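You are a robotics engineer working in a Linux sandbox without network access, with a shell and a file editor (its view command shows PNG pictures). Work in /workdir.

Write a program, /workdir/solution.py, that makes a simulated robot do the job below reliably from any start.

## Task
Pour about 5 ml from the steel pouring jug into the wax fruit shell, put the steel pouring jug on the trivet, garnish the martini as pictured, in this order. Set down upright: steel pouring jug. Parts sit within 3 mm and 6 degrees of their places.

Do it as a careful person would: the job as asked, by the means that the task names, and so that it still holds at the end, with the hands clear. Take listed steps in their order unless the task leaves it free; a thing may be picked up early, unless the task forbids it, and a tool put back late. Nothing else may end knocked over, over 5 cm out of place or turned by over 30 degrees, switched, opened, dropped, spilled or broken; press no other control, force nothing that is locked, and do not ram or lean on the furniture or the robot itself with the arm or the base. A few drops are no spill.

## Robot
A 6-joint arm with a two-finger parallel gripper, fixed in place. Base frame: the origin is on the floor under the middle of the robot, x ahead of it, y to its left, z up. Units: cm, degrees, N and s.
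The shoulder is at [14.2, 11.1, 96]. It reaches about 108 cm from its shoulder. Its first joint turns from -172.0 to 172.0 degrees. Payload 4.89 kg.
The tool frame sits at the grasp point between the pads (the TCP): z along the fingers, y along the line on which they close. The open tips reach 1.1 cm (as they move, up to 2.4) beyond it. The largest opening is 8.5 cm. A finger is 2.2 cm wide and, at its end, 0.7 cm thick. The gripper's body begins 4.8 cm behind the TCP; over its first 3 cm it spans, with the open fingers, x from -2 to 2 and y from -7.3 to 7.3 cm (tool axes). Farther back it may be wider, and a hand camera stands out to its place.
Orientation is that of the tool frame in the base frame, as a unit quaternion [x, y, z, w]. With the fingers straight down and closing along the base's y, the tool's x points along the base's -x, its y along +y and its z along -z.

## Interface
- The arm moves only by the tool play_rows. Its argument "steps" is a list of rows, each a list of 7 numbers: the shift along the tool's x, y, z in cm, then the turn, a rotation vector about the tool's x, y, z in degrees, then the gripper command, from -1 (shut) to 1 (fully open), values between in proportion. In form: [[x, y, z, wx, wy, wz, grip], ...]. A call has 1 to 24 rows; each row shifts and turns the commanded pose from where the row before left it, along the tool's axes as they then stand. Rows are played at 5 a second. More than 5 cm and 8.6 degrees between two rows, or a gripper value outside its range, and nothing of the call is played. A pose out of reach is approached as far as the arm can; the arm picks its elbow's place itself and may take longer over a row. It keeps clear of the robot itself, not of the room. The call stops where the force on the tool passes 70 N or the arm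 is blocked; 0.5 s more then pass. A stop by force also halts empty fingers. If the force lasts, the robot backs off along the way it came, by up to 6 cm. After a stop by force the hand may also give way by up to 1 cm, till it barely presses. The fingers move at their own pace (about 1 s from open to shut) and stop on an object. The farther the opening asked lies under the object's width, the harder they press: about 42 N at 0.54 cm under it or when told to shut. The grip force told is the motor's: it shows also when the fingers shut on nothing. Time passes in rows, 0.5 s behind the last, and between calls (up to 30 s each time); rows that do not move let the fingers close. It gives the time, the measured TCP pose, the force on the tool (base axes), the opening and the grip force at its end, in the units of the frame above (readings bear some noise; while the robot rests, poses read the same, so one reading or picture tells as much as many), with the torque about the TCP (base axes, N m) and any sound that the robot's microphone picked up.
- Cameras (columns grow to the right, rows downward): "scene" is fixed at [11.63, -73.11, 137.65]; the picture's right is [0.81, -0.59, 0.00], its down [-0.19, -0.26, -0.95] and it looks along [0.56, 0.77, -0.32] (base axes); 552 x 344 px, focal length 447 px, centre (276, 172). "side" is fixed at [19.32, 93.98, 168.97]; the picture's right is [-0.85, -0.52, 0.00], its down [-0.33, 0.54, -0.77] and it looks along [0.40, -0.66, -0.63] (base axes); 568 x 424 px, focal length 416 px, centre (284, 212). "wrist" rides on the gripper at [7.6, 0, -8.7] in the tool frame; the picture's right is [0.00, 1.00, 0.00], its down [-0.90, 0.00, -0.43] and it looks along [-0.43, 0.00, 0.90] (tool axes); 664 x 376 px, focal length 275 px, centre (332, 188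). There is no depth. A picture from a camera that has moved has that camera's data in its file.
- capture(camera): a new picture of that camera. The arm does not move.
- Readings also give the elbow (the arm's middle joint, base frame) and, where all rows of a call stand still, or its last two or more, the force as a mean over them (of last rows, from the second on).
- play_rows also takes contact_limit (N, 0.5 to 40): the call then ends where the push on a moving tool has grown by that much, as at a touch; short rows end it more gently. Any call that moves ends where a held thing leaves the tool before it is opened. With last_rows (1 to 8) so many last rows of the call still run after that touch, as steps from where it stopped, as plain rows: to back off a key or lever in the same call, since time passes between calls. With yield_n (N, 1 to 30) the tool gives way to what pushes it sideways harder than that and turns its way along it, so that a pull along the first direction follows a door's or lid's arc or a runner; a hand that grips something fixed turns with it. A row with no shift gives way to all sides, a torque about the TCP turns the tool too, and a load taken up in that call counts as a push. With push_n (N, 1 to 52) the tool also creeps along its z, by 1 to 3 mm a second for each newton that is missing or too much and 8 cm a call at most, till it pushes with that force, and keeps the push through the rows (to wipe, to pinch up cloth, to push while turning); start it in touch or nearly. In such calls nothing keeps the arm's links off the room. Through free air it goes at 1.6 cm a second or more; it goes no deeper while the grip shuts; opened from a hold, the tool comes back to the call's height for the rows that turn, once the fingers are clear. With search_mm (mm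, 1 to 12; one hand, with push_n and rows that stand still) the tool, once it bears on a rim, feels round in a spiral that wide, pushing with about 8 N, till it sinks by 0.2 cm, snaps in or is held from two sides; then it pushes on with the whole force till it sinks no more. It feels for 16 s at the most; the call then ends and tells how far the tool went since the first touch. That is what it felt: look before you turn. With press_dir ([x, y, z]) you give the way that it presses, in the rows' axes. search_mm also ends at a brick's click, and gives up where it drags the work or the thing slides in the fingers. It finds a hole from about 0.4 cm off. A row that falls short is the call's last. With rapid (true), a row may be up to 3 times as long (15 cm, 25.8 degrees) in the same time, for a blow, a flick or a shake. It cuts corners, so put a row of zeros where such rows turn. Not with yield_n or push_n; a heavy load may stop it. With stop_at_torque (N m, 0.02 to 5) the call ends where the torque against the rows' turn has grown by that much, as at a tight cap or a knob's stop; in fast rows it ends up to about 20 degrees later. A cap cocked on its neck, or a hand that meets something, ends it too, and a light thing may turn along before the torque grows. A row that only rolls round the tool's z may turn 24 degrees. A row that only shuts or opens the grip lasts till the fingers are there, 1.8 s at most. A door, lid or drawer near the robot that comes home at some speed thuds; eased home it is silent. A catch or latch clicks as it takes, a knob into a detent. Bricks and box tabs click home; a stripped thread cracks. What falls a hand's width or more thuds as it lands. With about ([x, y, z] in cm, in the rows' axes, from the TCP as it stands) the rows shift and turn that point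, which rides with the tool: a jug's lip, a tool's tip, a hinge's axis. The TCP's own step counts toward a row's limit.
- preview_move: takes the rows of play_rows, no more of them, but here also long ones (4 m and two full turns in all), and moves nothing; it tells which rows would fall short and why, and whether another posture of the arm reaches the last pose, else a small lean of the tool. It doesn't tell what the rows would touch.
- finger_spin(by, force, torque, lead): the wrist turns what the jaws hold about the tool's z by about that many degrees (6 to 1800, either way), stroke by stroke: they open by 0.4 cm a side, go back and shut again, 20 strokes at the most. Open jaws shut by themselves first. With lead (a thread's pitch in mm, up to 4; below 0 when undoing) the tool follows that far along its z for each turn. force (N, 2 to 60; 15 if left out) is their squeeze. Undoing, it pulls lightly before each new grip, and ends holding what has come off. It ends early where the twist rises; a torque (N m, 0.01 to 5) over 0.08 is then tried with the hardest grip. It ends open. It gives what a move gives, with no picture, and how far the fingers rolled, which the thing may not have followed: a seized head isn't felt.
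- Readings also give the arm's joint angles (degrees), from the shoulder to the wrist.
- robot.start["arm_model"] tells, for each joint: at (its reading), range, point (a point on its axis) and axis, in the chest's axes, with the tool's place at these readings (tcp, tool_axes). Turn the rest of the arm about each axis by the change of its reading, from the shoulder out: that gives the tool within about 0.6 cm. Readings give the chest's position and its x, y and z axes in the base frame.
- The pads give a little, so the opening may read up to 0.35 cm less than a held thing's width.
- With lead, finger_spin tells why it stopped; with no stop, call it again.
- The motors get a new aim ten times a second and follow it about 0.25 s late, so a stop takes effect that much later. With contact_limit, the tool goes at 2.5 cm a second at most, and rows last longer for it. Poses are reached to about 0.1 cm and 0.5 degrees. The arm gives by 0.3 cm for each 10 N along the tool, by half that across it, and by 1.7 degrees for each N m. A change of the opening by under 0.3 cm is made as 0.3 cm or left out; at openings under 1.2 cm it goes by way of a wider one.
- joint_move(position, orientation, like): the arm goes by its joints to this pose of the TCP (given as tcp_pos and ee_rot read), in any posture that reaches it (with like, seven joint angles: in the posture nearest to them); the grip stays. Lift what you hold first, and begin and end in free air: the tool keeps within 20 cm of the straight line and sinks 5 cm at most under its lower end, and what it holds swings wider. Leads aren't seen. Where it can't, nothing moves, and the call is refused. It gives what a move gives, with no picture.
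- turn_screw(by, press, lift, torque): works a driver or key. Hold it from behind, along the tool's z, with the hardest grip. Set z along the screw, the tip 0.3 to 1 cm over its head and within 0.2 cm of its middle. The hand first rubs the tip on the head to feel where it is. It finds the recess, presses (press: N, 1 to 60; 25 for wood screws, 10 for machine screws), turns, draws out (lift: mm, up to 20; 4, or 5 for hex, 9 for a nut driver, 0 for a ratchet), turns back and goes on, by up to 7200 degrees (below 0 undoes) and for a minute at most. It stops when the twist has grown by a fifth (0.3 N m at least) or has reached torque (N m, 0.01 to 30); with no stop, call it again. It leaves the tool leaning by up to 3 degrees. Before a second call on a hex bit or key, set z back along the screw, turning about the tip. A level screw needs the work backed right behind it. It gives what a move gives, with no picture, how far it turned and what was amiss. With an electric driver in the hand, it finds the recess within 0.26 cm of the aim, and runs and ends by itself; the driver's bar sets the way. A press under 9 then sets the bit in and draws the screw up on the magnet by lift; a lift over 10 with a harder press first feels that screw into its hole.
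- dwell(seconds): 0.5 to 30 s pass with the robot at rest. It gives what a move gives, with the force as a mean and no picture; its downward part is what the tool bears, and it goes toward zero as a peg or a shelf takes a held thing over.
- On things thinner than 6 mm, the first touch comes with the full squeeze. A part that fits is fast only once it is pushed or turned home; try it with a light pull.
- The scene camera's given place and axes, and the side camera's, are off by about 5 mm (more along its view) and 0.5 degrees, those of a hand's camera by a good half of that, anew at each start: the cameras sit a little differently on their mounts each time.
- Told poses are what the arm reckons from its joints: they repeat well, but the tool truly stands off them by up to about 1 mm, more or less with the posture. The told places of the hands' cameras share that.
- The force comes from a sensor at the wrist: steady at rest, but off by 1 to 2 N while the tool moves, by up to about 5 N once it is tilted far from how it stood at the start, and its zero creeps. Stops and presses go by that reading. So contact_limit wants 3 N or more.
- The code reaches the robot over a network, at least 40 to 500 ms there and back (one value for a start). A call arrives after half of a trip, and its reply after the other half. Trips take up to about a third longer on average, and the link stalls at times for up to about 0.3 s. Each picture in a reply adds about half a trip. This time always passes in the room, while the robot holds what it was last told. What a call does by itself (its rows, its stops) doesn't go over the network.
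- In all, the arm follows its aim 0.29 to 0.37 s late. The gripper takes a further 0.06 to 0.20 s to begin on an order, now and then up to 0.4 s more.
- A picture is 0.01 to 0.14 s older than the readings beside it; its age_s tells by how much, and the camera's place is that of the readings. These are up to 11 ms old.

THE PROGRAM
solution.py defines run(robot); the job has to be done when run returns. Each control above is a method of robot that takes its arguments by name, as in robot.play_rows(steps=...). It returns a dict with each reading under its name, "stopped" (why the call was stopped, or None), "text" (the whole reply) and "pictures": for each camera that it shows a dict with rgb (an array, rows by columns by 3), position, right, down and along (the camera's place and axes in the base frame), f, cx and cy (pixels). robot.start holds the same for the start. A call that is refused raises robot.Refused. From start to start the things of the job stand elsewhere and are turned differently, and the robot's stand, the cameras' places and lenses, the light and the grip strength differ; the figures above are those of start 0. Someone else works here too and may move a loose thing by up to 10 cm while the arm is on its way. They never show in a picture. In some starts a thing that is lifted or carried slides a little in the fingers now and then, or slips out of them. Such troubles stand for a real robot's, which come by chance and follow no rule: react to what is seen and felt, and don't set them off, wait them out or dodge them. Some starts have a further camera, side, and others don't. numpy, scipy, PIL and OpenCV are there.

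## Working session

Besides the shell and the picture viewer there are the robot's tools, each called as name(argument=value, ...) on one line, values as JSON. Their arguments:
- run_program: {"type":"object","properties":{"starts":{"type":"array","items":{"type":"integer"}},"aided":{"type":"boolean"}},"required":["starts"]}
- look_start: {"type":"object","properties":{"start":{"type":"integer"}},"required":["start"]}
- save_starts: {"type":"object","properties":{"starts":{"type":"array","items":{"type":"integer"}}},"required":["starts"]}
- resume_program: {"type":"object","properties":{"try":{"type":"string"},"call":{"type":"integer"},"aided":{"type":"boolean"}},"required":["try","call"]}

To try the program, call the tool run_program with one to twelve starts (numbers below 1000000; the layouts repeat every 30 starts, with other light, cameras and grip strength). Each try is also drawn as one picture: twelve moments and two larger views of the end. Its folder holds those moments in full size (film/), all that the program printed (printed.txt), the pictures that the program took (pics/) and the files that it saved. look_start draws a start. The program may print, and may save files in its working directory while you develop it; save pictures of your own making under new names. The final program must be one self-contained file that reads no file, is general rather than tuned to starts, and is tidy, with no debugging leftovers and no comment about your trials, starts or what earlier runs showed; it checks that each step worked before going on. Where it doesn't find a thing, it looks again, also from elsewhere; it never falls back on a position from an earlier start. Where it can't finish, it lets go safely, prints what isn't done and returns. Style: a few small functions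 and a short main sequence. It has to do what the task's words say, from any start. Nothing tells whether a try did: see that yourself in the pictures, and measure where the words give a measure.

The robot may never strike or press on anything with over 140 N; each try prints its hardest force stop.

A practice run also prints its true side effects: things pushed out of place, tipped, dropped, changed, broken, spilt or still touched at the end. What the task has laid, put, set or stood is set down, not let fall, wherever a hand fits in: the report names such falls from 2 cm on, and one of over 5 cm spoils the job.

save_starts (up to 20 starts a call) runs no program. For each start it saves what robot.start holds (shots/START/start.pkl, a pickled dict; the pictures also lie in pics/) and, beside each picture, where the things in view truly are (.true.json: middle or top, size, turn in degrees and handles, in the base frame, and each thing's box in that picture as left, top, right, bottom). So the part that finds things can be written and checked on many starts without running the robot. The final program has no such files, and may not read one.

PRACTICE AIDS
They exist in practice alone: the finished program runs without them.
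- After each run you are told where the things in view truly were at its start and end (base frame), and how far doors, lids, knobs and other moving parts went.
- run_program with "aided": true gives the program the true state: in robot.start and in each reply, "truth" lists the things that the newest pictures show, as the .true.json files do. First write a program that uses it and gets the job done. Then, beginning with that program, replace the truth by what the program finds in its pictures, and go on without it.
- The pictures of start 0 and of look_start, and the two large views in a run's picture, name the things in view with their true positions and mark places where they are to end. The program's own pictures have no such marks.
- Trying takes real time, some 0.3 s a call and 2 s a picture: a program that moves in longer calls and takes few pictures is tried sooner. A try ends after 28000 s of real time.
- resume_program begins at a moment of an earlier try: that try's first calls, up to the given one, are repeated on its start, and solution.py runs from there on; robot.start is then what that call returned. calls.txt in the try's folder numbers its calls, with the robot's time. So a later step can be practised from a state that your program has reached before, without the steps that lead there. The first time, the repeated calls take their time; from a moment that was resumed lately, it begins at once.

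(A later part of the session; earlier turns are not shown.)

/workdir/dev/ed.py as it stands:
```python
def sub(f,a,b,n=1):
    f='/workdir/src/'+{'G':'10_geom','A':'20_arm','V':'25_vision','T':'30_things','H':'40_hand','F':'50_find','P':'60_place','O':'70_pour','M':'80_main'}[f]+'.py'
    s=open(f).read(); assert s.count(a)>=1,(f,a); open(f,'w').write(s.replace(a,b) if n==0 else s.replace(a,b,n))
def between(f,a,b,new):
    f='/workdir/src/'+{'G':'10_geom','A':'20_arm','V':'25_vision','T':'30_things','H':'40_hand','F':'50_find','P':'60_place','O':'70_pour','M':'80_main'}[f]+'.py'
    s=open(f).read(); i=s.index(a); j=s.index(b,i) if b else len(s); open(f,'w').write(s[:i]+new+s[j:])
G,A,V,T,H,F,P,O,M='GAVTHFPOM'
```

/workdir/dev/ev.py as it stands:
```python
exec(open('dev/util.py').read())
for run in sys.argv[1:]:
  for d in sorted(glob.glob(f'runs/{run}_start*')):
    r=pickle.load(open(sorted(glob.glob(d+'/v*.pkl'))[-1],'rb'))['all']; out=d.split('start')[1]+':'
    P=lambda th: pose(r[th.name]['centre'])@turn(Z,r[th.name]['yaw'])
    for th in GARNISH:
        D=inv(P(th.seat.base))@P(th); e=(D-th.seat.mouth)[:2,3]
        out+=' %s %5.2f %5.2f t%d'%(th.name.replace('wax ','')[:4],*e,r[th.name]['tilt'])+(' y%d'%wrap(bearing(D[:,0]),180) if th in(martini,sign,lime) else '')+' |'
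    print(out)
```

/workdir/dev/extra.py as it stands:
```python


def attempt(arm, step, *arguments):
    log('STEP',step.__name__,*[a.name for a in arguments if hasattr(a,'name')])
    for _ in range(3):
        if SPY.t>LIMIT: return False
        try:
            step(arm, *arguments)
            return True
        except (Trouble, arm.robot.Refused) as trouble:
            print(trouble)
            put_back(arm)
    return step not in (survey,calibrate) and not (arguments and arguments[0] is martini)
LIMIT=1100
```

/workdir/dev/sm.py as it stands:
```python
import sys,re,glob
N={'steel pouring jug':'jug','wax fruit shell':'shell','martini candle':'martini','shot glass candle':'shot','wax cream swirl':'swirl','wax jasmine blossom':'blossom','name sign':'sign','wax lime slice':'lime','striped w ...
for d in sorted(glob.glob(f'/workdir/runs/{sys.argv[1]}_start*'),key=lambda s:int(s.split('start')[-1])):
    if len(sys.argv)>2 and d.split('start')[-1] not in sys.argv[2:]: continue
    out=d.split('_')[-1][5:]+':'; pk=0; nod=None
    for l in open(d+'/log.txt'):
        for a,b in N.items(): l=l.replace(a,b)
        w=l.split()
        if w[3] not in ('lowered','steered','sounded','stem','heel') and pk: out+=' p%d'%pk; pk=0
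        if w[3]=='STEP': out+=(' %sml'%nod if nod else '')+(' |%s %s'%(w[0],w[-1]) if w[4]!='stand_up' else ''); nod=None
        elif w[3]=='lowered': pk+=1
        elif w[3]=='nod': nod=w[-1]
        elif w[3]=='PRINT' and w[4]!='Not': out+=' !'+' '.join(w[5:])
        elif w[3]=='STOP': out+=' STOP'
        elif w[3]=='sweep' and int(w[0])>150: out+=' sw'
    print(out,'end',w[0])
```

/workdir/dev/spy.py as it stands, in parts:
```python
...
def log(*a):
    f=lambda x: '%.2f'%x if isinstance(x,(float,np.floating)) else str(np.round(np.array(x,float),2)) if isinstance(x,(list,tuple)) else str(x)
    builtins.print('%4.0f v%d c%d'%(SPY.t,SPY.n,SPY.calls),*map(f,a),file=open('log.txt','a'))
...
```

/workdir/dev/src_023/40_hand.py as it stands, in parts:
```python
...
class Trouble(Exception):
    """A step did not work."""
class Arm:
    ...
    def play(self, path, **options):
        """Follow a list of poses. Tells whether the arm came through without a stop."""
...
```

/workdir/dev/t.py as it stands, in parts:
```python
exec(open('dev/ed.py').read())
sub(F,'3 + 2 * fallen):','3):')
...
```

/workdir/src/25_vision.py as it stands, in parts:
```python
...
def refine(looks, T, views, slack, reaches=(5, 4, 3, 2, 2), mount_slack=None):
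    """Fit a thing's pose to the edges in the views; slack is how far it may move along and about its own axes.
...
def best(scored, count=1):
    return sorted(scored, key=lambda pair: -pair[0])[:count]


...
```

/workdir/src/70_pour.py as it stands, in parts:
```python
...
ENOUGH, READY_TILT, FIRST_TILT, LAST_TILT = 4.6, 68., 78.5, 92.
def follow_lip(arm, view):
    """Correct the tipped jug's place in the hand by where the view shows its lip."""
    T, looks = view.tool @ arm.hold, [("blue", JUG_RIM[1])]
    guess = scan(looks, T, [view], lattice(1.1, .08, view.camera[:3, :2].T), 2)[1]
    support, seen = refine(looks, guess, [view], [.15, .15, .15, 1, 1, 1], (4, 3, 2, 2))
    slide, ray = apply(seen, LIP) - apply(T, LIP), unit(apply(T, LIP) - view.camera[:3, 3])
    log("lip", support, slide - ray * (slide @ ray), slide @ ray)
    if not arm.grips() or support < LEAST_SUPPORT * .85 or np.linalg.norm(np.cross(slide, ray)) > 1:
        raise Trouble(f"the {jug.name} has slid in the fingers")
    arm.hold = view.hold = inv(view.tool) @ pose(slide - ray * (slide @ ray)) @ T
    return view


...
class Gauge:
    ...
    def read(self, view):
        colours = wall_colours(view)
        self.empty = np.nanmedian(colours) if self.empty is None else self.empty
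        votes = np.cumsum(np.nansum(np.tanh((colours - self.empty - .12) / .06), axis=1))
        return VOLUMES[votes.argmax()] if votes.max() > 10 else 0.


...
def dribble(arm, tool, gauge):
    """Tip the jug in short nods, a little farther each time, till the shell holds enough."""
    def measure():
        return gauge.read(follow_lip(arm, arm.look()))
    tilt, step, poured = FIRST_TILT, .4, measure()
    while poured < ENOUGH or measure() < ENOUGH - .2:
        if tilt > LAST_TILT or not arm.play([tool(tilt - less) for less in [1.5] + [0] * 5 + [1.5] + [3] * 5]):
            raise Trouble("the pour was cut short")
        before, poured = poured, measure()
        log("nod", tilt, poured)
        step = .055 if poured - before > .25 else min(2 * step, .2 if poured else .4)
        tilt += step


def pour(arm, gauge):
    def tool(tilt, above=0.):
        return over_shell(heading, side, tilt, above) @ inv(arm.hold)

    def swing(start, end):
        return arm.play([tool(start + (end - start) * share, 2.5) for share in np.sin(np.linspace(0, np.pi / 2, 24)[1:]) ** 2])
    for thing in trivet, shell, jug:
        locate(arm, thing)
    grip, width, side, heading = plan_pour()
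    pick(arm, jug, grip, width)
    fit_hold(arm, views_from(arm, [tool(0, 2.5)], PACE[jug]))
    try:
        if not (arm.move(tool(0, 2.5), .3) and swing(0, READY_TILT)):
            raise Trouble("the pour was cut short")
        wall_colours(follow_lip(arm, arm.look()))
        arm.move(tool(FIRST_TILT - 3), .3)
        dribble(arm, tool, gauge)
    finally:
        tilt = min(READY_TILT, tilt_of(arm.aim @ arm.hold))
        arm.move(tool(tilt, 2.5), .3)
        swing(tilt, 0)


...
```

```bash
cd /workdir; cat > /tmp/e.py <<'E'
exec(open('dev/ed.py').read())
sub(O,"""    support, seen = refine(looks, guess, [view], [.15, .15, .15, 1, 1, 1], (4, 3, 2, 2))
""","""    stay, slid = (refine(looks, P, [view], [.15, .15, .15, 1, 1, 1], (4, 3, 2, 2)) for P in (T, guess))
    support, seen = best([(stay[0] + .04, stay[1]), slid])[0]
""")
sub(O,"LEAST_SUPPORT * .85","LEAST_SUPPORT * .8")
between(O,"    tilt, step, poured = FIRST_TILT","\n\ndef pour(",'''    tilt = FIRST_TILT
    poured = at_first = measure()
    while poured < ENOUGH or measure() < ENOUGH - .2:
        if tilt > LAST_TILT or not arm.play([tool(tilt - less) for less in [1.5] + [0] * 5 + [1.5] + [3] * 5]):
            raise Trouble("the pour was cut short")
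        before, poured = poured, measure()
        log("nod", tilt, poured)
        tilt += np.clip(.11 - .1 * (poured - before), -.05, .08) if poured > at_first + .35 else .2 if poured else .4
''')
E
python /tmp/e.py; sed -n 45,75p src/70_pour.py; OMP_NUM_THREADS=1 python dev/mock2.py 0 1 2 3 5 7 2>&1 | tail -8; ./build.sh dev/extra.py; rm -rf dev/src_025; cp -r src dev/src_025
```

```text
        votes = np.cumsum(np.nansum(np.tanh((colours - self.empty - .12) / .06), axis=1))
        return VOLUMES[votes.argmax()] if votes.max() > 10 else 0.


def over_shell(heading, side, tilt, above=0.):
    """The jug's pose with its lip over the shell, rolled so that the camera sees past it."""
    height = max(3.1, .8 + LIP[2] * np.cos(np.radians(tilt)) - .45 * np.sin(np.radians(tilt))) + above
    lip = shift(-.25 + (above > 0) * min(4, .7 * (height - 3.1)), side * .75, height)
    return pose(shell.pose[:3, 3]) @ turn(Z, heading) @ lip @ turn(Y, tilt) @ turn(Z, side * 18) @ pose(-LIP)


def plan_pour():
    """The grip on the jug's rim, the side it is on and the heading to pour in."""
    obstacles, reach, options = space(jug), access(jug), []
    for (_, grip, width), side in zip(jug.grips, (1, -1)):
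        load = carried(inv(grip), skin(jug.solids))
        for heading in ALL_ROUND if reach(jug.pose @ grip, width) > .3 else ():
            stages = (0, 2.5), (35, 2.5), (READY_TILT, 2.5), (FIRST_TILT - 3,), (86,)
            if all(obstacles.room(over_shell(heading, side, *stage) @ grip, width, load) > .3 for stage in stages):
                options.append((-abs(wrap(heading - bearing(shell.centre() - jug.centre()))), grip, width, side, heading))
    if not options:
        raise Trouble("no room to pour")
    return best(options)[0][1:]


def dribble(arm, tool, gauge):
    """Tip the jug in short nods, a little farther each time, till the shell holds enough."""
    def measure():
        return gauge.read(follow_lip(arm, arm.look()))
    tilt = FIRST_TILT
    poured = at_first = measure()
start 0 t 494 pics 156 cpu 11 !Done.
start 1 t 480 pics 161 cpu 12 !Done.
start 2 t 504 pics 159 cpu 17 !Done.
start 3 t 483 pics 155 cpu 12 !Done.
start 5 t 492 pics 156 cpu 13 !Done.
start 7 t 609 pics 217 cpu 26 !the wax cream swirl does not sit right !Not done: placing the wax cream swirl, placing the wax jasmine blossom, placing the name sign, placing the striped wax straw, placing the wax lime slice, placing the wax fruit shell
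```

run_program(starts=[30,31,32,33,35,37,38,39,40,43,44,45], aided=true)

```text
start 30: the program ran to its end; ended at 836 s after 466 calls; force stops 0; side effects: none; picture: runs/025_start30/film.png
truly, at the start (base frame, cm): steel pouring jug middle [66.4, -9.8, 97.8], turned -167.0 degrees; wax fruit shell middle [63.3, 5.3, 91.1], turned -75.0 degrees; trivet top [86.5, -29.5, 91.8], turned -90.0 degrees; serving board middle [63.7, 20.5, 90.9], turned -157.0 degrees; martini candle middle [70.6, 62.5, 99.9], turned 78.0 degrees; shot glass candle middle [68.3, 43.2, 95.6], turned -48.0 degrees; wax cream swirl middle [60.7, 47.3, 92.4], turned -26.0 degrees; name sign middle [57.0, 47.1, 92.4], turned -93.0 degrees; wax jasmine blossom middle [51.4, 60.9, 91.0], turned -121.0 degrees; wax lime slice middle [59.2, 62.5, 92.4], turned -93.0 degrees; striped wax straw middle [73.9, 44.3, 94.2], turned -93.0 degrees
truly, at the end (base frame, cm): steel pouring jug middle [84.5, -29.9, 99.6], turned 13.0 degrees; wax fruit shell middle [67.4, 21.0, 108.0], turned -155.0 degrees; trivet top [86.5, -29.5, 91.8], turned -90.0 degrees; serving board middle [63.7, 20.6, 90.9], turned -157.0 degrees; martini candle middle [69.7, 21.9, 99.8], turned -159.0 degrees; shot glass candle middle [59.4, 15.5, 95.3], turned -39.0 degrees; wax cream swirl middle [59.4, 15.5, 97.8], turned -29.0 degrees; name sign middle [55.1, 21.5, 92.8], turned -157.0 degrees; wax jasmine blossom middle [61.4, 24.0, 92.6], turned -38.0 degrees; wax lime slice middle [71.7, 23.8, 108.2], turned -160.0 degrees; striped wax straw middle [71.8, 19.7, 109.3], turned -117.0 degrees
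truly, parts that move: kitchen scale tare button slides from 0 (shut) to 2 (open) mm: -0 at the start, -0 to -0 on the way, -0 at the end; hot plate dial turns from 0 (shut) to 240 (open) degrees: 0 at the start, 0 to 0 on the way, 0 at the end
[836] Done.

start 31: the program ran to its end; ended at 734 s after 495 calls; force stops 0; side effects: none; picture: runs/025_start31/film.png
truly, at the start (base frame, cm): steel pouring jug middle [54.0, -4.1, 97.8], turned 115.0 degrees; wax fruit shell middle [55.5, 13.3, 91.1], turned -104.0 degrees; trivet top [76.5, -19.5, 91.8], turned -90.0 degrees; serving board middle [54.1, 35.6, 90.9], turned 171.0 degrees; martini candle middle [62.7, 70.0, 99.9], turned -4.0 degrees; shot glass candle middle [51.5, 50.9, 95.6], turned -137.0 degrees; wax cream swirl middle [52.9, 59.4, 92.4], turned -110.0 degrees; name sign middle [46.6, 56.3, 92.4], turned -96.0 degrees; wax jasmine blossom middle [47.5, 65.3, 92.3], turned -96.0 degrees; wax lime slice middle [49.6, 71.6, 92.4], turned -96.0 degrees; striped wax straw middle [63.3, 52.6, 94.2], turned -96.0 degrees
truly, at the end (base frame, cm): steel pouring jug middle [75.1, -21.1, 99.6], turned 45.0 degrees; wax fruit shell middle [57.4, 33.7, 108.0], turned 170.0 degrees; trivet top [76.5, -19.5, 91.8], turned -90.0 degrees; serving board middle [54.1, 35.5, 90.9], turned 171.0 degrees; martini candle middle [59.9, 33.3, 99.8], turned 170.0 degrees; shot glass candle middle [47.7, 33.5, 95.3], turned -147.0 degrees; wax cream swirl middle [47.7, 33.5, 97.8], turned -91.0 degrees; name sign middle [47.4, 40.8, 92.8], turned -9.0 degrees; wax jasmine blossom middle [54.0, 39.6, 92.6], turned -129.0 degrees; wax lime slice middle [62.5, 33.9, 108.2], turned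 170.0 degrees; striped wax straw middle [60.6, 30.4, 109.3], turned -91.0 degrees
truly, parts that move: hot plate dial turns from 0 (shut) to 240 (open) degrees: 0 at the start, 0 to 0 on the way, 0 at the end; kitchen scale tare button slides from 0 (shut) to 2 (open) mm: -0 at the start, -0 to -0 on the way, -0 at the end; garland stem turns from 0 (shut) to 70 (open) degrees: 0 at the start, 0 to 0 on the way, 0 at the end
[734] Done.

start 32: the program ran to its end; ended at 1132 s after 790 calls; force stops 0; side effects: none; picture: runs/025_start32/film.png
truly, at the start (base frame, cm): steel pouring jug middle [63.6, -21.1, 97.8], turned 32.0 degrees; wax fruit shell middle [62.8, 0.3, 91.1], turned -73.0 degrees; trivet top [86.5, -34.5, 91.8], turned -90.0 degrees; serving board middle [63.4, 18.1, 90.9], turned -97.0 degrees; martini candle middle [72.1, 50.3, 99.9], turned 79.0 degrees; shot glass candle middle [62.8, 50.6, 95.6], turned 86.0 degrees; wax cream swirl middle [73.1, 41.6, 92.4], turned 83.0 degrees; name sign middle [56.7, 41.3, 92.4], turned -93.0 degrees; wax jasmine blossom middle [57.2, 50.3, 92.3], turned -93.0 degrees; wax lime slice middle [59.1, 56.7, 92.4], turned -93.0 degrees; striped wax straw middle [73.5, 38.3, 94.2], turned -93.0 degrees
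truly, at the end (base frame, cm): steel pouring jug middle [84.5, -35.1, 99.6], turned 13.0 degrees; wax fruit shell middle [64.8, 21.5, 108.0], turned -100.0 degrees; trivet top [86.5, -34.5, 91.8], turned -90.0 degrees; serving board middle [63.4, 18.0, 90.9], turned -97.0 degrees; martini candle middle [65.3, 23.8, 99.8], turned -102.0 degrees; shot glass candle middle [65.6, 11.7, 95.3], turned 79.0 degrees; wax cream swirl middle [65.5, 11.7, 97.8], turned 46.0 degrees; name sign middle [58.3, 11.1, 92.8], turned -97.0 degrees; wax jasmine blossom middle [59.3, 17.7, 92.6], turned -157.0 degrees; wax lime slice middle [64.8, 26.5, 108.2], turned -102.0 degrees; striped wax straw middle [68.3, 24.4, 109.3], turned -120.0 degrees; garnish board middle [65.6, 47.2, 90.7], turned -93.0 degrees; martini leaflet middle [91.5, 34.6, 103.3], turned -87.0 degrees
truly, parts that move: kitchen scale tare button slides from 0 (shut) to 2 (open) mm: -0 at the start, -0 to -0 on the way, -0 at the end; hot plate dial turns from 0 (shut) to 240 (open) degrees: 0 at the start, 0 to 0 on the way, 0 at the end; garland stem turns from 0 (shut) to 70 (open) degrees: 0.2 at the start, 0.2 to 0.2 on the way, 0.2 at the end; garland stem turns from 0 (shut) to 70 (open) degrees: 0 at the start, 0 to 0 on the way, 0 at the end; garland stem turns from 0 (shut) to 70 (open) degrees: 0 at the start, 0 to 0 on the way, 0 at the end
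[614] the shot glass candle was not found
[787] the shot glass candle was not found
[838] the arm was held up on its way
[1132] Done.

start 33: the program ran to its end; ended at 687 s after 454 calls; force stops 0; side effects: none; picture: runs/025_start33/film.png
truly, at the start (base frame, cm): steel pouring jug middle [73.7, -4.6, 97.8], turned 103.0 degrees; wax fruit shell middle [65.4, 10.6, 91.1], turned -107.0 degrees; trivet top [86.5, -24.5, 91.8], turned -90.0 degrees; serving board middle [68.0, 29.0, 90.9], turned -105.0 degrees; martini candle middle [69.1, 70.0, 99.9], turned -88.0 degrees; shot glass candle middle [68.8, 48.6, 95.6], turned -70.0 degrees; wax cream swirl middle [73.6, 60.9, 92.4], turned 11.0 degrees; name sign middle [57.7, 52.4, 92.4], turned -90.0 degrees; wax jasmine blossom middle [54.0, 55.9, 91.5], turned -140.0 degrees; wax lime slice middle [59.2, 67.9, 92.4], turned -90.0 degrees; striped wax straw middle [74.7, 50.4, 94.2], turned -90.0 degrees
truly, at the end (base frame, cm): steel pouring jug middle [85.4, -26.2, 99.6], turned 61.0 degrees; wax fruit shell middle [70.3, 32.1, 108.0], turned -103.0 degrees; trivet top [86.5, -24.5, 91.8], turned -90.0 degrees; serving board middle [68.1, 29.0, 90.9], turned -106.0 degrees; martini candle middle [70.9, 34.5, 99.8], turned -104.0 degrees; shot glass candle middle [69.3, 22.4, 95.3], turned -105.0 degrees; wax cream swirl middle [69.3, 22.4, 97.8], turned 27.0 degrees; name sign middle [62.0, 23.0, 92.8], turned -106.0 degrees; wax jasmine blossom middle [64.0, 29.4, 92.6], turned -105.0 degrees; wax lime slice middle [70.6, 37.1, 108.2], turned -106.0 degrees; striped wax straw middle [73.9, 34.9, 109.3], turned -90.0 degrees
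truly, parts that move: kitchen scale tare button slides from 0 (shut) to 2 (open) mm: -0 at the start, -0 to -0 on the way, -0 at the end; garland stem turns from 0 (shut) to 70 (open) degrees: 0 at the start, 0 to 0 on the way, 0 at the end; garland stem turns from 0 (shut) to 70 (open) degrees: 0.2 at the start, 0.2 to 0.2 on the way, 0.2 at the end; hot plate dial turns from 0 (shut) to 240 (open) degrees: 0 at the start, 0 to 0 on the way, 0 at the end; garland stem turns from 0 (shut) to 70 (open) degrees: 0.6 at the start, 0.6 to 0.6 on the way, 0.6 at the end
[687] Done.

start 35: the program ran to its end; ended at 1071 s after 599 calls; force stops 0; side effects: none; picture: runs/025_start35/film.png
truly, at the start (base frame, cm): steel pouring jug middle [51.6, 1.5, 97.8], turned -45.0 degrees; wax fruit shell middle [49.6, 14.8, 91.1], turned -90.0 degrees; trivet top [71.5, -19.5, 91.8], turned -90.0 degrees; serving board middle [52.9, 35.0, 90.9], turned -103.0 degrees; martini candle middle [62.2, 75.2, 99.9], turned -81.0 degrees; shot glass candle middle [47.9, 52.5, 95.6], turned 171.0 degrees; wax cream swirl middle [48.5, 65.9, 92.4], turned 101.0 degrees; name sign middle [42.5, 57.5, 92.4], turned -90.0 degrees; wax jasmine blossom middle [38.7, 68.9, 92.0], turned 41.0 degrees; wax lime slice middle [44.0, 73.0, 92.4], turned -90.0 degrees; striped wax straw middle [59.5, 55.5, 94.2], turned -90.0 degrees
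truly, at the end (base frame, cm): steel pouring jug middle [70.0, -21.0, 99.6], turned 46.0 degrees; wax fruit shell middle [55.5, 37.9, 108.0], turned -99.0 degrees; trivet top [71.5, -19.5, 91.8], turned -90.0 degrees; serving board middle [53.3, 34.8, 90.9], turned -104.0 degrees; martini candle middle [56.0, 40.3, 99.8], turned -100.0 degrees; shot glass candle middle [54.7, 28.3, 95.3], turned 127.0 degrees; wax cream swirl middle [54.7, 28.2, 97.8], turned 106.0 degrees; name sign middle [47.4, 28.6, 92.8], turned -105.0 degrees; wax jasmine blossom middle [49.1, 35.1, 92.6], turned -42.0 degrees; wax lime slice middle [55.4, 43.0, 108.2], turned -101.0 degrees; striped wax straw middle [58.9, 41.0, 109.3], turned -130.0 degrees
truly, parts that move: hot plate dial turns from 0 (shut) to 240 (open) degrees: 0 at the start, 0 to 0 on the way, 0 at the end; kitchen scale tare button slides from 0 (shut) to 2 (open) mm: -0 at the start, -0 to -0 on the way, -0 at the end; garland stem turns from 0 (shut) to 70 (open) degrees: -0.1 at the start, -0.1 to 0 on the way, 0 at the end; thermometer needle turns from -45 (shut) to 225 (open) degrees: 0 at the start, 0 to 0 on the way, 0 at the end
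[250] the steel pouring jug has slid in the fingers
[724] the arm was held up on its way
[1071] Done.

start 37: the program ran to its end; ended at 1060 s after 597 calls; force stops 0; side effects: none; picture: runs/025_start37/film.png
truly, at the start (base frame, cm): steel pouring jug middle [68.3, -9.8, 97.8], turned -6.0 degrees; wax fruit shell middle [66.8, 6.9, 91.1], turned -93.0 degrees; trivet top [86.5, -29.5, 91.8], turned -90.0 degrees; serving board middle [64.6, 30.0, 90.9], turned 166.0 degrees; martini candle middle [72.6, 76.3, 94.2], turned 21.0 degrees; shot glass candle middle [73.5, 52.9, 95.6], turned 73.0 degrees; wax cream swirl middle [52.5, 64.3, 91.7], turned 151.0 degrees; name sign middle [57.5, 47.5, 92.4], turned -90.0 degrees; wax jasmine blossom middle [51.9, 50.5, 91.0], turned -80.0 degrees; wax lime slice middle [59.0, 63.0, 92.4], turned -90.0 degrees; striped wax straw middle [74.5, 45.5, 94.2], turned -90.0 degrees
truly, at the end (base frame, cm): steel pouring jug middle [84.4, -30.1, 99.6], turned 12.0 degrees; wax fruit shell middle [67.9, 28.1, 108.0], turned -60.0 degrees; trivet top [86.5, -29.5, 91.8], turned -90.0 degrees; serving board middle [64.7, 30.1, 90.9], turned 166.0 degrees; martini candle middle [70.3, 27.4, 99.8], turned 164.0 degrees; shot glass candle middle [58.2, 28.6, 95.3], turned 44.0 degrees; wax cream swirl middle [58.1, 28.6, 97.8], turned 30.0 degrees; name sign middle [58.4, 36.0, 92.8], turned -14.0 degrees; wax jasmine blossom middle [64.9, 34.1, 92.6], turned 46.0 degrees; wax lime slice middle [73.0, 27.8, 108.2], turned 164.0 degrees; striped wax straw middle [70.7, 24.4, 109.3], turned -87.0 degrees
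truly, parts that move: kitchen scale tare button slides from 0 (shut) to 2 (open) mm: -0 at the start, -0 to -0 on the way, -0 at the end; hot plate dial turns from 0 (shut) to 240 (open) degrees: 0 at the start, 0 to 0 on the way, 0 at the end
[900] the arm was held up on its way
[1060] Done.

start 38: the program ran to its end; ended at 1056 s after 555 calls; force stops 0; side effects: none; picture: runs/025_start38/film.png
truly, at the start (base frame, cm): steel pouring jug middle [49.0, 1.0, 97.8], turned -28.0 degrees; wax fruit shell middle [44.4, 16.8, 91.1], turned -76.0 degrees; trivet top [66.5, -19.5, 91.8], turned -90.0 degrees; serving board middle [48.0, 34.6, 90.9], turned -72.0 degrees; martini candle middle [56.0, 76.5, 99.9], turned -176.0 degrees; shot glass candle middle [54.7, 47.5, 92.1], turned 177.0 degrees; wax cream swirl middle [45.5, 72.9, 92.4], turned 95.0 degrees; name sign middle [37.4, 59.6, 92.4], turned -92.0 degrees; wax jasmine blossom middle [37.8, 68.6, 92.3], turned -92.0 degrees; wax lime slice middle [39.6, 75.1, 92.4], turned -92.0 degrees; striped wax straw middle [54.3, 56.9, 94.2], turned -92.0 degrees; martini leaflet middle [71.6, 45.2, 103.3], turned -90.0 degrees
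truly, at the end (base frame, cm): steel pouring jug middle [66.0, -21.6, 99.6], turned 75.0 degrees; wax fruit shell middle [48.1, 38.5, 108.0], turned -71.0 degrees; serving board middle [48.0, 34.8, 90.9], turned -72.0 degrees; martini candle middle [47.3, 40.9, 99.8], turned -72.0 degrees; shot glass candle middle [52.6, 30.0, 95.3], turned 136.0 degrees; wax cream swirl middle [52.6, 29.9, 97.8], turned 45.0 degrees; name sign middle [46.2, 26.3, 92.8], turned -72.0 degrees; wax jasmine blossom middle [44.4, 32.9, 92.6], turned 168.0 degrees; wax lime slice middle [45.7, 43.0, 108.2], turned -73.0 degrees; striped wax straw middle [49.6, 42.9, 109.3], turned -92.0 degrees; waxy teaspoon middle [67.1, 12.5, 90.7], turned -1.0 degrees; martini leaflet middle [71.6, 45.2, 103.3], turned -90.0 degrees
truly, parts that move: hot plate dial turns from 0 (shut) to 240 (open) degrees: 0 at the start, 0 to 0 on the way, 0 at the end; kitchen scale tare button slides from 0 (shut) to 2 (open) mm: -0 at the start, -0 to -0 on the way, -0 at the end; garland stem turns from 0 (shut) to 70 (open) degrees: 0 at the start, -0.1 to 0.2 on the way, 0.2 at the end; thermometer needle turns from -45 (shut) to 225 (open) degrees: 0 at the start, 0 to 0 on the way, 0 at the end
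[1056] Done.

start 39: the program ran to its end; ended at 1162 s after 564 calls; force stops 0; side effects: none; picture: runs/025_start39/film.png
truly, at the start (base frame, cm): steel pouring jug middle [57.5, -19.8, 97.8], turned 31.0 degrees; wax fruit shell middle [52.9, -6.1, 91.1], turned -114.0 degrees; trivet top [76.5, -39.5, 91.8], turned -90.0 degrees; serving board middle [50.8, 15.7, 90.9], turned -80.0 degrees; martini candle middle [62.1, 67.4, 94.2], turned -9.0 degrees; shot glass candle middle [62.9, 41.7, 95.6], turned 105.0 degrees; wax cream swirl middle [51.7, 43.3, 92.4], turned -8.0 degrees; name sign middle [46.7, 39.4, 92.4], turned -93.0 degrees; wax jasmine blossom middle [43.7, 52.1, 91.5], turned -114.0 degrees; wax lime slice middle [49.0, 54.8, 92.4], turned -93.0 degrees; striped wax straw middle [63.6, 36.6, 94.2], turned -93.0 degrees
truly, at the end (base frame, cm): steel pouring jug middle [75.4, -41.3, 99.6], turned 61.0 degrees; wax fruit shell middle [51.5, 19.6, 108.0], turned -33.0 degrees; trivet top [76.5, -39.5, 91.8], turned -90.0 degrees; serving board middle [50.8, 15.8, 90.9], turned -80.0 degrees; martini candle middle [51.0, 22.0, 99.8], turned -78.0 degrees; shot glass candle middle [54.8, 10.5, 95.3], turned 41.0 degrees; wax cream swirl middle [54.8, 10.5, 97.8], turned -59.0 degrees; name sign middle [48.0, 7.7, 92.8], turned 100.0 degrees; wax jasmine blossom middle [47.0, 14.3, 92.6], turned -79.0 degrees; wax lime slice middle [49.4, 24.3, 108.2], turned -80.0 degrees; striped wax straw middle [53.4, 23.8, 109.3], turned -112.0 degrees; martini leaflet middle [82.8, 30.5, 103.3], turned -88.0 degrees; garnish board middle [55.5, 45.5, 90.7], turned -93.0 degrees; waxy teaspoon middle [77.1, -7.5,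 90.7], turned -1.0 degrees; cardboard wick holder middle [100.8, 33.4, 106.6], turned -90.0 degrees
truly, parts that move: kitchen scale tare button slides from 0 (shut) to 2 (open) mm: -0 at the start, -0 to -0 on the way, -0 at the end; hot plate dial turns from 0 (shut) to 240 (open) degrees: 0 at the start, 0 to 0 on the way, 0 at the end; garland stem turns from 0 (shut) to 70 (open) degrees: 0 at the start, 0 to 0 on the way, 0 at the end
[1162] Done.

start 40: the program ran to its end; ended at 1183 s after 716 calls; force stops 0; side effects: none; picture: runs/025_start40/film.png
truly, at the start (base frame, cm): steel pouring jug middle [46.3, -2.8, 97.8], turned 79.0 degrees; wax fruit shell middle [47.5, 10.0, 91.1], turned -103.0 degrees; trivet top [71.5, -24.5, 91.8], turned -90.0 degrees; serving board middle [45.7, 27.9, 90.9], turned -91.0 degrees; martini candle middle [53.0, 67.6, 99.9], turned 163.0 degrees; shot glass candle middle [46.7, 54.6, 95.6], turned 6.0 degrees; wax cream swirl middle [58.1, 55.1, 92.4], turned -55.0 degrees; name sign middle [41.2, 51.3, 92.4], turned -86.0 degrees; wax jasmine blossom middle [61.0, 44.3, 91.0], turned -161.0 degrees; wax lime slice middle [41.6, 66.9, 92.4], turned -86.0 degrees; striped wax straw middle [58.3, 50.5, 94.2], turned -86.0 degrees
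truly, at the end (base frame, cm): steel pouring jug middle [70.3, -26.2, 99.6], turned 59.0 degrees; wax fruit shell middle [47.5, 10.0, 91.1], turned -103.0 degrees; trivet top [71.5, -24.5, 91.8], turned -90.0 degrees; serving board middle [45.7, 27.9, 90.9], turned -91.0 degrees; martini candle middle [47.1, 33.8, 99.8], turned -90.0 degrees; shot glass candle middle [48.7, 21.8, 95.3], turned 1.0 degrees; wax cream swirl middle [48.6, 21.8, 97.8], turned -90.0 degrees; name sign middle [49.7, 50.2, 92.4], turned -61.0 degrees; wax jasmine blossom middle [41.8, 27.1, 92.6], turned -91.0 degrees; wax lime slice middle [43.4, 64.4, 92.4], turned -61.0 degrees; striped wax straw middle [65.5, 56.6, 94.2], turned -52.0 degrees; waxy teaspoon middle [72.1, 7.5, 90.7], turned -1.0 degrees; martini leaflet middle [77.2, 34.9, 103.3], turned -96.0 degrees; garnish board middle [53.9, 60.1, 90.7], turned -61.0 degrees
truly, parts that move: hot plate dial turns from 0 (shut) to 240 (open) degrees: 0 at the start, 0 to 0 on the way, 0 at the end; kitchen scale tare button slides from 0 (shut) to 2 (open) mm: -0 at the start, -0 to -0 on the way, -0 at the end; garland stem turns from 0 (shut) to 70 (open) degrees: 0 at the start, -0.1 to 0 on the way, -0.1 at the end
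[907] the wax jasmine blossom does not go in
[1183] Not done: placing the name sign, placing the striped wax straw, placing the wax lime slice, placing the wax fruit shell

start 43: the program ran to its end; ended at 1124 s after 681 calls; force stops 0; side effects: none; picture: runs/025_start43/film.png
truly, at the start (base frame, cm): steel pouring jug middle [51.3, -1.8, 97.8], turned -33.0 degrees; wax fruit shell middle [58.0, 12.8, 91.1], turned -99.0 degrees; trivet top [76.5, -19.5, 91.8], turned -90.0 degrees; serving board middle [53.4, 33.8, 90.9], turned -59.0 degrees; martini candle middle [61.9, 66.8, 99.9], turned -60.0 degrees; shot glass candle middle [56.0, 55.5, 95.6], turned -90.0 degrees; wax cream swirl middle [53.2, 77.2, 91.7], turned 114.0 degrees; name sign middle [47.5, 57.5, 92.4], turned -90.0 degrees; wax jasmine blossom middle [47.5, 66.5, 92.3], turned -90.0 degrees; wax lime slice middle [49.0, 73.0, 92.4], turned -90.0 degrees; striped wax straw middle [64.5, 55.5, 94.2], turned -90.0 degrees
truly, at the end (base frame, cm): steel pouring jug middle [75.5, -21.3, 99.6], turned 59.0 degrees; wax fruit shell middle [58.0, 12.8, 91.1], turned -99.0 degrees; trivet top [76.5, -19.5, 91.8], turned -90.0 degrees; serving board middle [53.3, 33.8, 90.9], turned -59.0 degrees; martini candle middle [51.2, 39.5, 99.8], turned -56.0 degrees; shot glass candle middle [59.0, 30.2, 95.3], turned -6.0 degrees; wax cream swirl middle [59.0, 30.1, 97.8], turned 61.0 degrees; name sign middle [53.6, 25.2, 92.8], turned -58.0 degrees; wax jasmine blossom middle [50.3, 31.0, 92.6], turned -58.0 degrees; wax lime slice middle [49.0, 72.9, 92.4], turned -90.0 degrees; striped wax straw middle [52.8, 42.2, 109.3], turned -115.0 degrees; garnish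 board middle [56.1, 64.0, 90.7], turned -90.0 degrees; martini leaflet middle [80.6, 50.5, 103.3], turned -92.0 degrees
truly, parts that move: hot plate dial turns from 0 (shut) to 240 (open) degrees: 0 at the start, 0 to 0 on the way, 0 at the end; kitchen scale tare button slides from 0 (shut) to 2 (open) mm: -0 at the start, -0 to -0 on the way, -0 at the end; garland stem turns from 0 (shut) to 70 (open) degrees: 0 at the start, 0 to 0 on the way, 0 at the end; garland stem turns from 0 (shut) to 70 (open) degrees: 0.6 at the start, 0.6 to 0.6 on the way, 0.6 at the end; garland stem turns from 0 (shut) to 70 (open) degrees: 0 at the start, 0 to 0 on the way, 0 at the end
[837] the wax cream swirl was not found
[1014] the name sign did not come up
[1124] Not done: placing the wax lime slice, placing the wax fruit shell

start 44: the program ran to its end; ended at 1142 s after 644 calls; force stops 0; side effects: none; picture: runs/025_start44/film.png
truly, at the start (base frame, cm): steel pouring jug middle [62.1, -17.2, 97.8], turned 61.0 degrees; wax fruit shell middle [61.9, -2.6, 91.1], turned -104.0 degrees; trivet top [81.5, -34.5, 91.8], turned -90.0 degrees; serving board middle [60.2, 19.1, 90.9], turned -66.0 degrees; martini candle middle [71.7, 60.1, 99.9], turned -1.0 degrees; shot glass candle middle [64.6, 41.1, 95.6], turned -14.0 degrees; wax cream swirl middle [59.5, 47.8, 92.4], turned -90.0 degrees; name sign middle [52.8, 42.4, 92.4], turned -90.0 degrees; wax jasmine blossom middle [62.3, 62.9, 91.0], turned 18.0 degrees; wax lime slice middle [54.2, 57.9, 92.4], turned -90.0 degrees; striped wax straw middle [69.8, 40.6, 94.2], turned -90.0 degrees
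truly, at the end (base frame, cm): steel pouring jug middle [79.3, -35.1, 99.6], turned 13.0 degrees; wax fruit shell middle [61.9, -2.5, 91.1], turned -104.0 degrees; trivet top [81.5, -34.5, 91.8], turned -90.0 degrees; serving board middle [60.2, 19.1, 90.9], turned -66.0 degrees; martini candle middle [71.7, 60.1, 99.9], turned -1.0 degrees; shot glass candle middle [64.6, 41.1, 95.6], turned -14.0 degrees; wax cream swirl middle [59.5, 47.8, 92.4], turned -90.0 degrees; name sign middle [52.8, 42.4, 92.4], turned -90.0 degrees; wax jasmine blossom middle [62.3, 62.9, 91.0], turned 18.0 degrees; wax lime slice middle [54.2, 57.9, 92.4], turned -90.0 degrees; striped wax straw middle [69.8, 40.6, 94.2], turned -90.0 degrees; trivet middle [81.5, -34.5, 90.9], turned -90.0 degrees; dial thermometer middle [101.2, -42.3, 100.7], turned -90.0 degrees; waxy teaspoon middle [82.1, -2.5, 90.7], turned -1.0 degrees; thermometer stand middle [101.0, -42.5, 93.0], turned -90.0 degrees; wooden stirring paddle middle [73.8, -59.0, 90.3], turned 88.0 degrees
truly, parts that move: kitchen scale tare button slides from 0 (shut) to 2 (open) mm: -0 at the start, -0 to -0 on the way, -0 at the end; hot plate dial turns from 0 (shut) to 240 (open) degrees: 0 at the start, 0 to 0 on the way, 0 at the end; garland stem turns from 0 (shut) to 70 (open) degrees: 0 at the start, -0.1 to 0.6 on the way, 0.6 at the end; thermometer needle turns from -45 (shut) to 225 (open) degrees: 0 at the start, 0 to 0 on the way, 0 at the end
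[579] the pour was cut short
[877] the pour was cut short
[1080] the steel pouring jug has slid in the fingers
[1142] Not done: standing up the shot glass candle, standing up the wax cream swirl, placing the martini candle, placing the shot glass candle, placing the wax cream swirl, placing the wax jasmine blossom, placing the name sign, placing the striped wax straw, placing the wax lime slice, placing the wax fruit shell

start 45: the program ran to its end; ended at 1016 s after 692 calls; force stops 0; side effects: none; picture: runs/025_start45/film.png
truly, at the start (base frame, cm): steel pouring jug middle [54.5, -14.6, 97.8], turned 73.0 degrees; wax fruit shell middle [54.7, -1.7, 91.1], turned -90.0 degrees; trivet top [71.5, -34.5, 91.8], turned -90.0 degrees; serving board middle [51.8, 18.2, 90.9], turned 108.0 degrees; martini candle middle [57.2, 52.9, 99.9], turned -136.0 degrees; shot glass candle middle [53.0, 41.2, 95.6], turned 84.0 degrees; wax cream swirl middle [59.4, 35.7, 91.8], turned 27.0 degrees; name sign middle [42.4, 42.4, 92.4], turned -90.0 degrees; wax jasmine blossom middle [37.1, 41.6, 91.0], turned 147.0 degrees; wax lime slice middle [44.0, 57.9, 92.4], turned -90.0 degrees; striped wax straw middle [59.4, 40.3, 94.2], turned -90.0 degrees; waxy teaspoon middle [72.1, -2.5, 90.7], turned -1.0 degrees
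truly, at the end (base frame, cm): steel pouring jug middle [70.1, -36.0, 99.6], turned 45.0 degrees; wax fruit shell middle [51.9, 14.2, 108.0], turned -101.0 degrees; trivet top [71.5, -34.5, 91.8], turned -90.0 degrees; serving board middle [51.8, 18.1, 90.9], turned 108.0 degrees; martini candle middle [52.5, 12.0, 99.8], turned 106.0 degrees; shot glass candle middle [47.0, 22.8, 95.3], turned 103.0 degrees; wax cream swirl middle [47.0, 22.8, 97.8], turned 46.0 degrees; name sign middle [53.4, 26.5, 92.8], turned -72.0 degrees; wax jasmine blossom middle [55.4, 20.1, 92.6], turned 167.0 degrees; wax lime slice middle [46.8, 47.4, 93.1], turned -131.0 degrees; striped wax straw middle [50.2, 10.1, 109.3], turned -130.0 degrees; martini leaflet middle [76.4, 29.1, 103.3], turned -90.0 degrees
truly, parts that move: kitchen scale tare button slides from 0 (shut) to 2 (open) mm: -0 at the start, -0 to -0 on the way, -0 at the end; hot plate dial turns from 0 (shut) to 240 (open) degrees: 0 at the start, 0 to 0 on the way, 0 at the end; garland stem turns from 0 (shut) to 70 (open) degrees: 0 at the start, 0 to 0 on the way, 0 at the end; garland stem turns from 0 (shut) to 70 (open) degrees: 0.6 at the start, 0.6 to 0.6 on the way, 0.6 at the end; garland stem turns from 0 (shut) to 70 (open) degrees: 0 at the start, 0 to 0 on the way, 0 at the end; garland stem turns from 0 (shut) to 70 (open) degrees: 0.2 at the start, 0.2 to 0.2 on the way, 0.2 at the end
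[598] the fingers missed the wax jasmine blossom
[776] the arm was held up on its way
[823] the arm was held up on its way
[962] the wax lime slice was not found
[1016] Done.
```

```bash
cd /workdir; python dev/ev.py 025; python dev/sm.py 025
```

```text
30: mart -0.03 -0.05 t0 y-2 | shot -0.05  0.01 t0 | crea  0.00  0.00 t0 | jasm -0.03  0.00 t0 | name  0.05  0.00 t0 y0 | stri  0.03  0.01 t0 | lime -0.05 -0.06 t0 y0 | frui  0.07  0.02 t0 |
31: mart -0.07  0.07 t0 y0 | shot  0.01 -0.02 t0 | crea  0.00  0.00 t0 | jasm -0.08 -0.00 t0 | name -0.06  0.00 t0 y0 | stri  0.01 -0.07 t0 | lime  0.04 -0.04 t0 y0 | frui  0.13  0.04 t0 |
32: mart  0.01 -0.02 t0 y-5 | shot -0.02 -0.05 t0 | crea -0.02  0.10 t0 | jasm -0.02 -0.00 t0 | name -0.04 -0.03 t0 y0 | stri -0.01  0.01 t0 | lime -0.04 -0.05 t0 y0 | frui -0.05 -0.01 t0 |
33: mart -0.06 -0.02 t0 y1 | shot  0.01 -0.03 t0 | crea  0.00  0.00 t0 | jasm -0.07 -0.02 t0 | name -0.06 -0.02 t0 y0 | stri  0.09  0.01 t0 | lime  0.05  0.08 t0 y-1 | frui  0.07 -0.00 t0 |
35: mart  0.01  0.09 t0 y4 | shot -0.03 -0.07 t0 | crea -0.08  0.06 t0 | jasm -0.10 -0.12 t0 | name -0.07 -0.03 t0 y-1 | stri  0.01 -0.07 t0 | lime -0.05 -0.06 t0 y-1 | frui  0.05 -0.08 t1 |
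37: mart -0.09  0.07 t0 y-2 | shot -0.06  0.03 t0 | crea -0.07  0.07 t0 | jasm -0.05  0.10 t4 | name  0.03 -0.01 t0 y0 | stri -0.01 -0.03 t0 | lime  0.01 -0.13 t79 y0 | frui  0.10 -0.01 t0 |
38: mart -0.02  0.02 t0 y0 | shot -0.01 -0.11 t0 | crea -0.07  0.07 t0 | jasm -0.13  0.02 t4 | name  0.02 -0.15 t0 y0 | stri  0.01  0.01 t0 | lime  0.01  0.13 t0 y-1 | frui  0.13  0.02 t0 |
39: mart -0.07  0.07 t0 y2 | shot -0.09  0.02 t0 | crea  0.00  0.00 t0 | jasm -0.00  0.03 t0 | name -0.02  0.03 t0 y0 | stri -0.06 -0.08 t0 | lime -0.08 -0.09 t0 y-2 | frui  0.05 -0.01 t0 |
40: mart  0.08  0.10 t0 y1 | shot  0.05  0.11 t0 | crea -0.10  0.00 t0 | jasm  0.05  0.14 t4 | name -29.88  7.80 t0 y30 | stri -21.60 15.60 t5 | lime -28.10 -2.70 t0 y29 | frui 21.40  0.40 t0 |
43: mart  0.03 -0.06 t0 y3 | shot  0.02  0.03 t0 | crea  0.01 -0.10 t0 | jasm  0.03  0.02 t0 | name  0.02  0.02 t0 y1 | stri -0.14  0.04 t0 | lime -26.42 17.85 t0 y-34 | frui 23.54 -9.29 t0 |
44: mart -26.78 25.98 t0 y65 | shot -24.31  9.97 t0 | crea -6.57  5.27 t0 | jasm -39.98 23.76 t65 | name -31.81  6.91 t0 y-24 | stri -0.36 -22.33 t0 | lime -14.96 -1.51 t0 y-89 | frui -11.11 -62.76 t0 |
45: mart -0.02  0.02 t0 y-2 | shot -0.05  0.11 t0 | crea  0.00  0.00 t0 | jasm -0.03 -0.01 t0 | name -0.02  0.07 t0 y0 | stri  0.01 -0.07 t0 | lime 38.10 -3.28 t0 y-56 | frui -0.12 -0.03 t0 |
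30: |0 survey |93 calibrate |128 pour 5.08ml |299 park_jug p1 |329 martini p1 |410 shot p1 |475 swirl p1 |524 blossom p1 |597 sign p1 |660 straw p1 |720 lime p1 |780 shell p1 |831 clear_away ! end 836
31: |0 survey |82 calibrate |113 pour 4.63ml |251 park_jug p1 |276 martini p1 |355 shot sw sw p1 |444 swirl p1 |485 blossom p1 |534 sign p1 |589 straw p1 |636 lime p1 |680 shell p1 |733 clear_away ! end 734
32: |0 survey |84 calibrate |116 pour 4.97ml |255 park_jug p1 |280 martini p1 |358 shot p1 p1 sw sw sw sw sw sw sw sw sw sw sw !shot was not found sw sw sw sw sw sw sw sw sw sw sw !shot was not found sw |815 swirl STOP !arm was held up on its way p1 |885 blossom p1 |940 sign p1 |995 straw p1 |1041 lime p1 |1092 shell p1 |1132 clear_away ! end 1132
33: |0 survey |84 calibrate |110 pour 4.86ml |235 park_jug p1 |259 martini p1 |329 shot p1 |389 swirl p1 |436 blossom p1 |491 sign p1 |544 straw p1 |591 lime p1 |635 shell p1 |684 clear_away ! end 687
35: |0 survey |89 calibrate |122 pour !jug has slid in the fingers 4.97ml |444 park_jug p1 |471 martini p1 p1 |566 shot p1 |633 swirl p1 |690 blossom STOP !arm was held up on its way sw p1 |823 sign p1 p1 |905 straw p1 |958 lime p1 |1010 shell p1 |1068 clear_away ! end 1071
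37: |0 survey |164 calibrate |199 pour 5.31ml |354 park_jug p1 p1 |435 martini p1 p1 |572 shot p1 |631 swirl p1 |683 blossom p1 |758 sign p1 |822 straw p1 |874 lime STOP !arm was held up on its way sw sw sw p1 |1002 shell p1 |1057 clear_away ! end 1060
38: |0 survey |127 calibrate |161 pour 4.86ml |337 park_jug p1 p1 |424 martini p1 |510 shot sw p1 |600 swirl p1 |660 blossom p1 p1 p1 |796 sign p1 |868 straw p1 |932 lime p1 |988 shell p1 |1052 clear_away ! end 1056
39: |0 survey |102 calibrate |139 pour 4.74ml |297 park_jug p1 |331 martini p1 p1 p1 |581 shot p1 |659 swirl p1 |727 blossom p1 p1 p1 |861 sign p1 |950 straw p1 |1018 lime p1 |1090 shell p1 |1162 clear_away ! end 1162
40: |0 survey sw |186 calibrate |219 pour 5.20ml |360 park_jug p1 |388 martini p1 |462 shot sw p1 sw |561 swirl sw p1 |638 blossom p1 p1 p1 p1 p1 p1 p1 p1 p1 p1 p1 p1 p1 p1 !blossom does not go in p1 p1 p1 p1 p1 p1 p1 p1 p1 p1 p1 p1 |1183 sign |1183 clear_away end 1183
43: |0 survey |113 calibrate |145 pour 5.08ml |314 park_jug p1 p1 |383 martini p1 p1 |485 shot sw p1 sw p1 |632 swirl p1 sw sw sw sw sw sw sw sw sw sw sw !swirl was not found |849 blossom p1 p1 p1 p1 p1 p1 |994 sign STOP !sign did not come up p1 |1074 straw p1 |1124 lime |1124 clear_away end 1124
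44: |0 survey sw sw |215 calibrate |246 pour !pour was cut short !pour was cut short !jug has slid in the fingers 2.03ml |1093 park_jug p1 |1142 clear_away end 1142
45: |0 survey |86 calibrate |116 pour 4.97ml |256 park_jug p1 p1 |324 martini p1 p1 |448 shot p1 |500 swirl sw p1 |571 blossom !fingers missed the blossom p1 |646 sign p1 |704 straw p1 |753 lime STOP !arm was held up on its way sw sw STOP !arm was held up on its way sw sw sw sw sw sw sw sw sw sw sw !lime was not found |962 shell p1 |1012 clear_away ! end 1016
```

```bash
cd /workdir; for s in 30 31 32 33 35 37 38 39 40 43 44 45; do echo -n "$s: "; grep " nod " runs/025_start$s/log.txt | awk '$6!="0.00"{printf "%s:%s ", $5,$6}' | cut -c1-420; echo; done
```

```text
30: 84.90:1.52 84.86:2.57 84.86:2.76 84.94:2.67 85.02:3.56 85.04:3.77 85.12:4.41 85.17:5.08 

31: 84.50:0.16 84.70:0.19 84.90:0.93 84.94:1.85 84.95:2.76 84.97:3.25 85.03:3.46 85.11:3.77 85.19:4.63 

32: 84.10:0.22 84.30:0.93 84.34:1.21 84.42:2.39 84.41:3.15 84.45:3.25 84.53:3.46 84.61:3.77 84.68:4.30 84.74:4.97 

33: 82.50:0.02 82.70:0.47 82.76:1.21 82.80:1.52 82.88:2.30 82.91:3.25 82.93:3.35 83.01:3.77 83.08:4.09 83.15:4.52 83.22:4.86 

35: 83.30:0.07 83.50:0.57 83.56:1.06 83.62:1.68 83.67:2.67 83.68:3.05 83.75:3.66 83.80:4.09 83.87:4.52 83.93:4.97 

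37: 83.70:0.11 83.90:1.29 83.89:2.03 83.93:3.25 83.92:3.25 84.00:3.87 84.04:3.87 84.12:5.31 

38: 84.10:0.26 84.30:1.14 84.32:2.48 84.30:2.76 84.38:3.15 84.45:3.46 84.53:3.66 84.61:4.30 84.65:4.52 84.73:4.86 

39: 81.30:0.07 81.90:0.05 82.10:0.68 82.15:1.52 82.17:2.86 82.15:3.35 82.21:3.66 82.29:4.19 82.35:4.74 

40: 82.90:0.09 83.10:0.34 83.30:1.68 83.28:2.21 83.33:3.15 83.35:3.77 83.40:4.19 83.46:4.30 83.54:4.41 83.62:5.20 

43: 86.90:0.16 87.10:1.44 87.08:2.12 87.12:3.15 87.13:3.15 87.21:3.46 87.29:4.19 87.33:4.30 87.41:5.08 

44: 87.30:0.16 87.50:0.34 87.70:1.29 87.72:1.44 87.80:1.29 87.88:1.60 87.95:2.30 87.99:2.39 88.07:2.30 88.15:2.21 88.23:2.03 88.31:2.12 88.39:2.03 88.47:1.94 88.55:1.85 88.63:1.94 88.71:1.44 88.79:1.77 88.87:2.21 88.94:2.12 89.02:2.21 89.10:2.12 89.18:1.85 89.26:2.12 89.34:2.30 89.42:2.21 89.50:2.30 89.58:2.30 89.66:2.21 89.74:2.21 89.82:2.48 89.90:2.30 89.98:2.12 90.06:2.21 90.14:2.21 90.22:2.30 90.30:2.30 90.38:2.30 90

45: 81.70:0.19 81.90:0.22 82.10:0.26 82.30:0.93 82.34:1.44 82.40:2.67 82.39:2.67 82.47:2.76 82.55:2.96 82.63:3.05 82.71:3.25 82.79:3.46 82.87:3.56 82.95:4.19 83.00:4.30 83.08:4.97 
```

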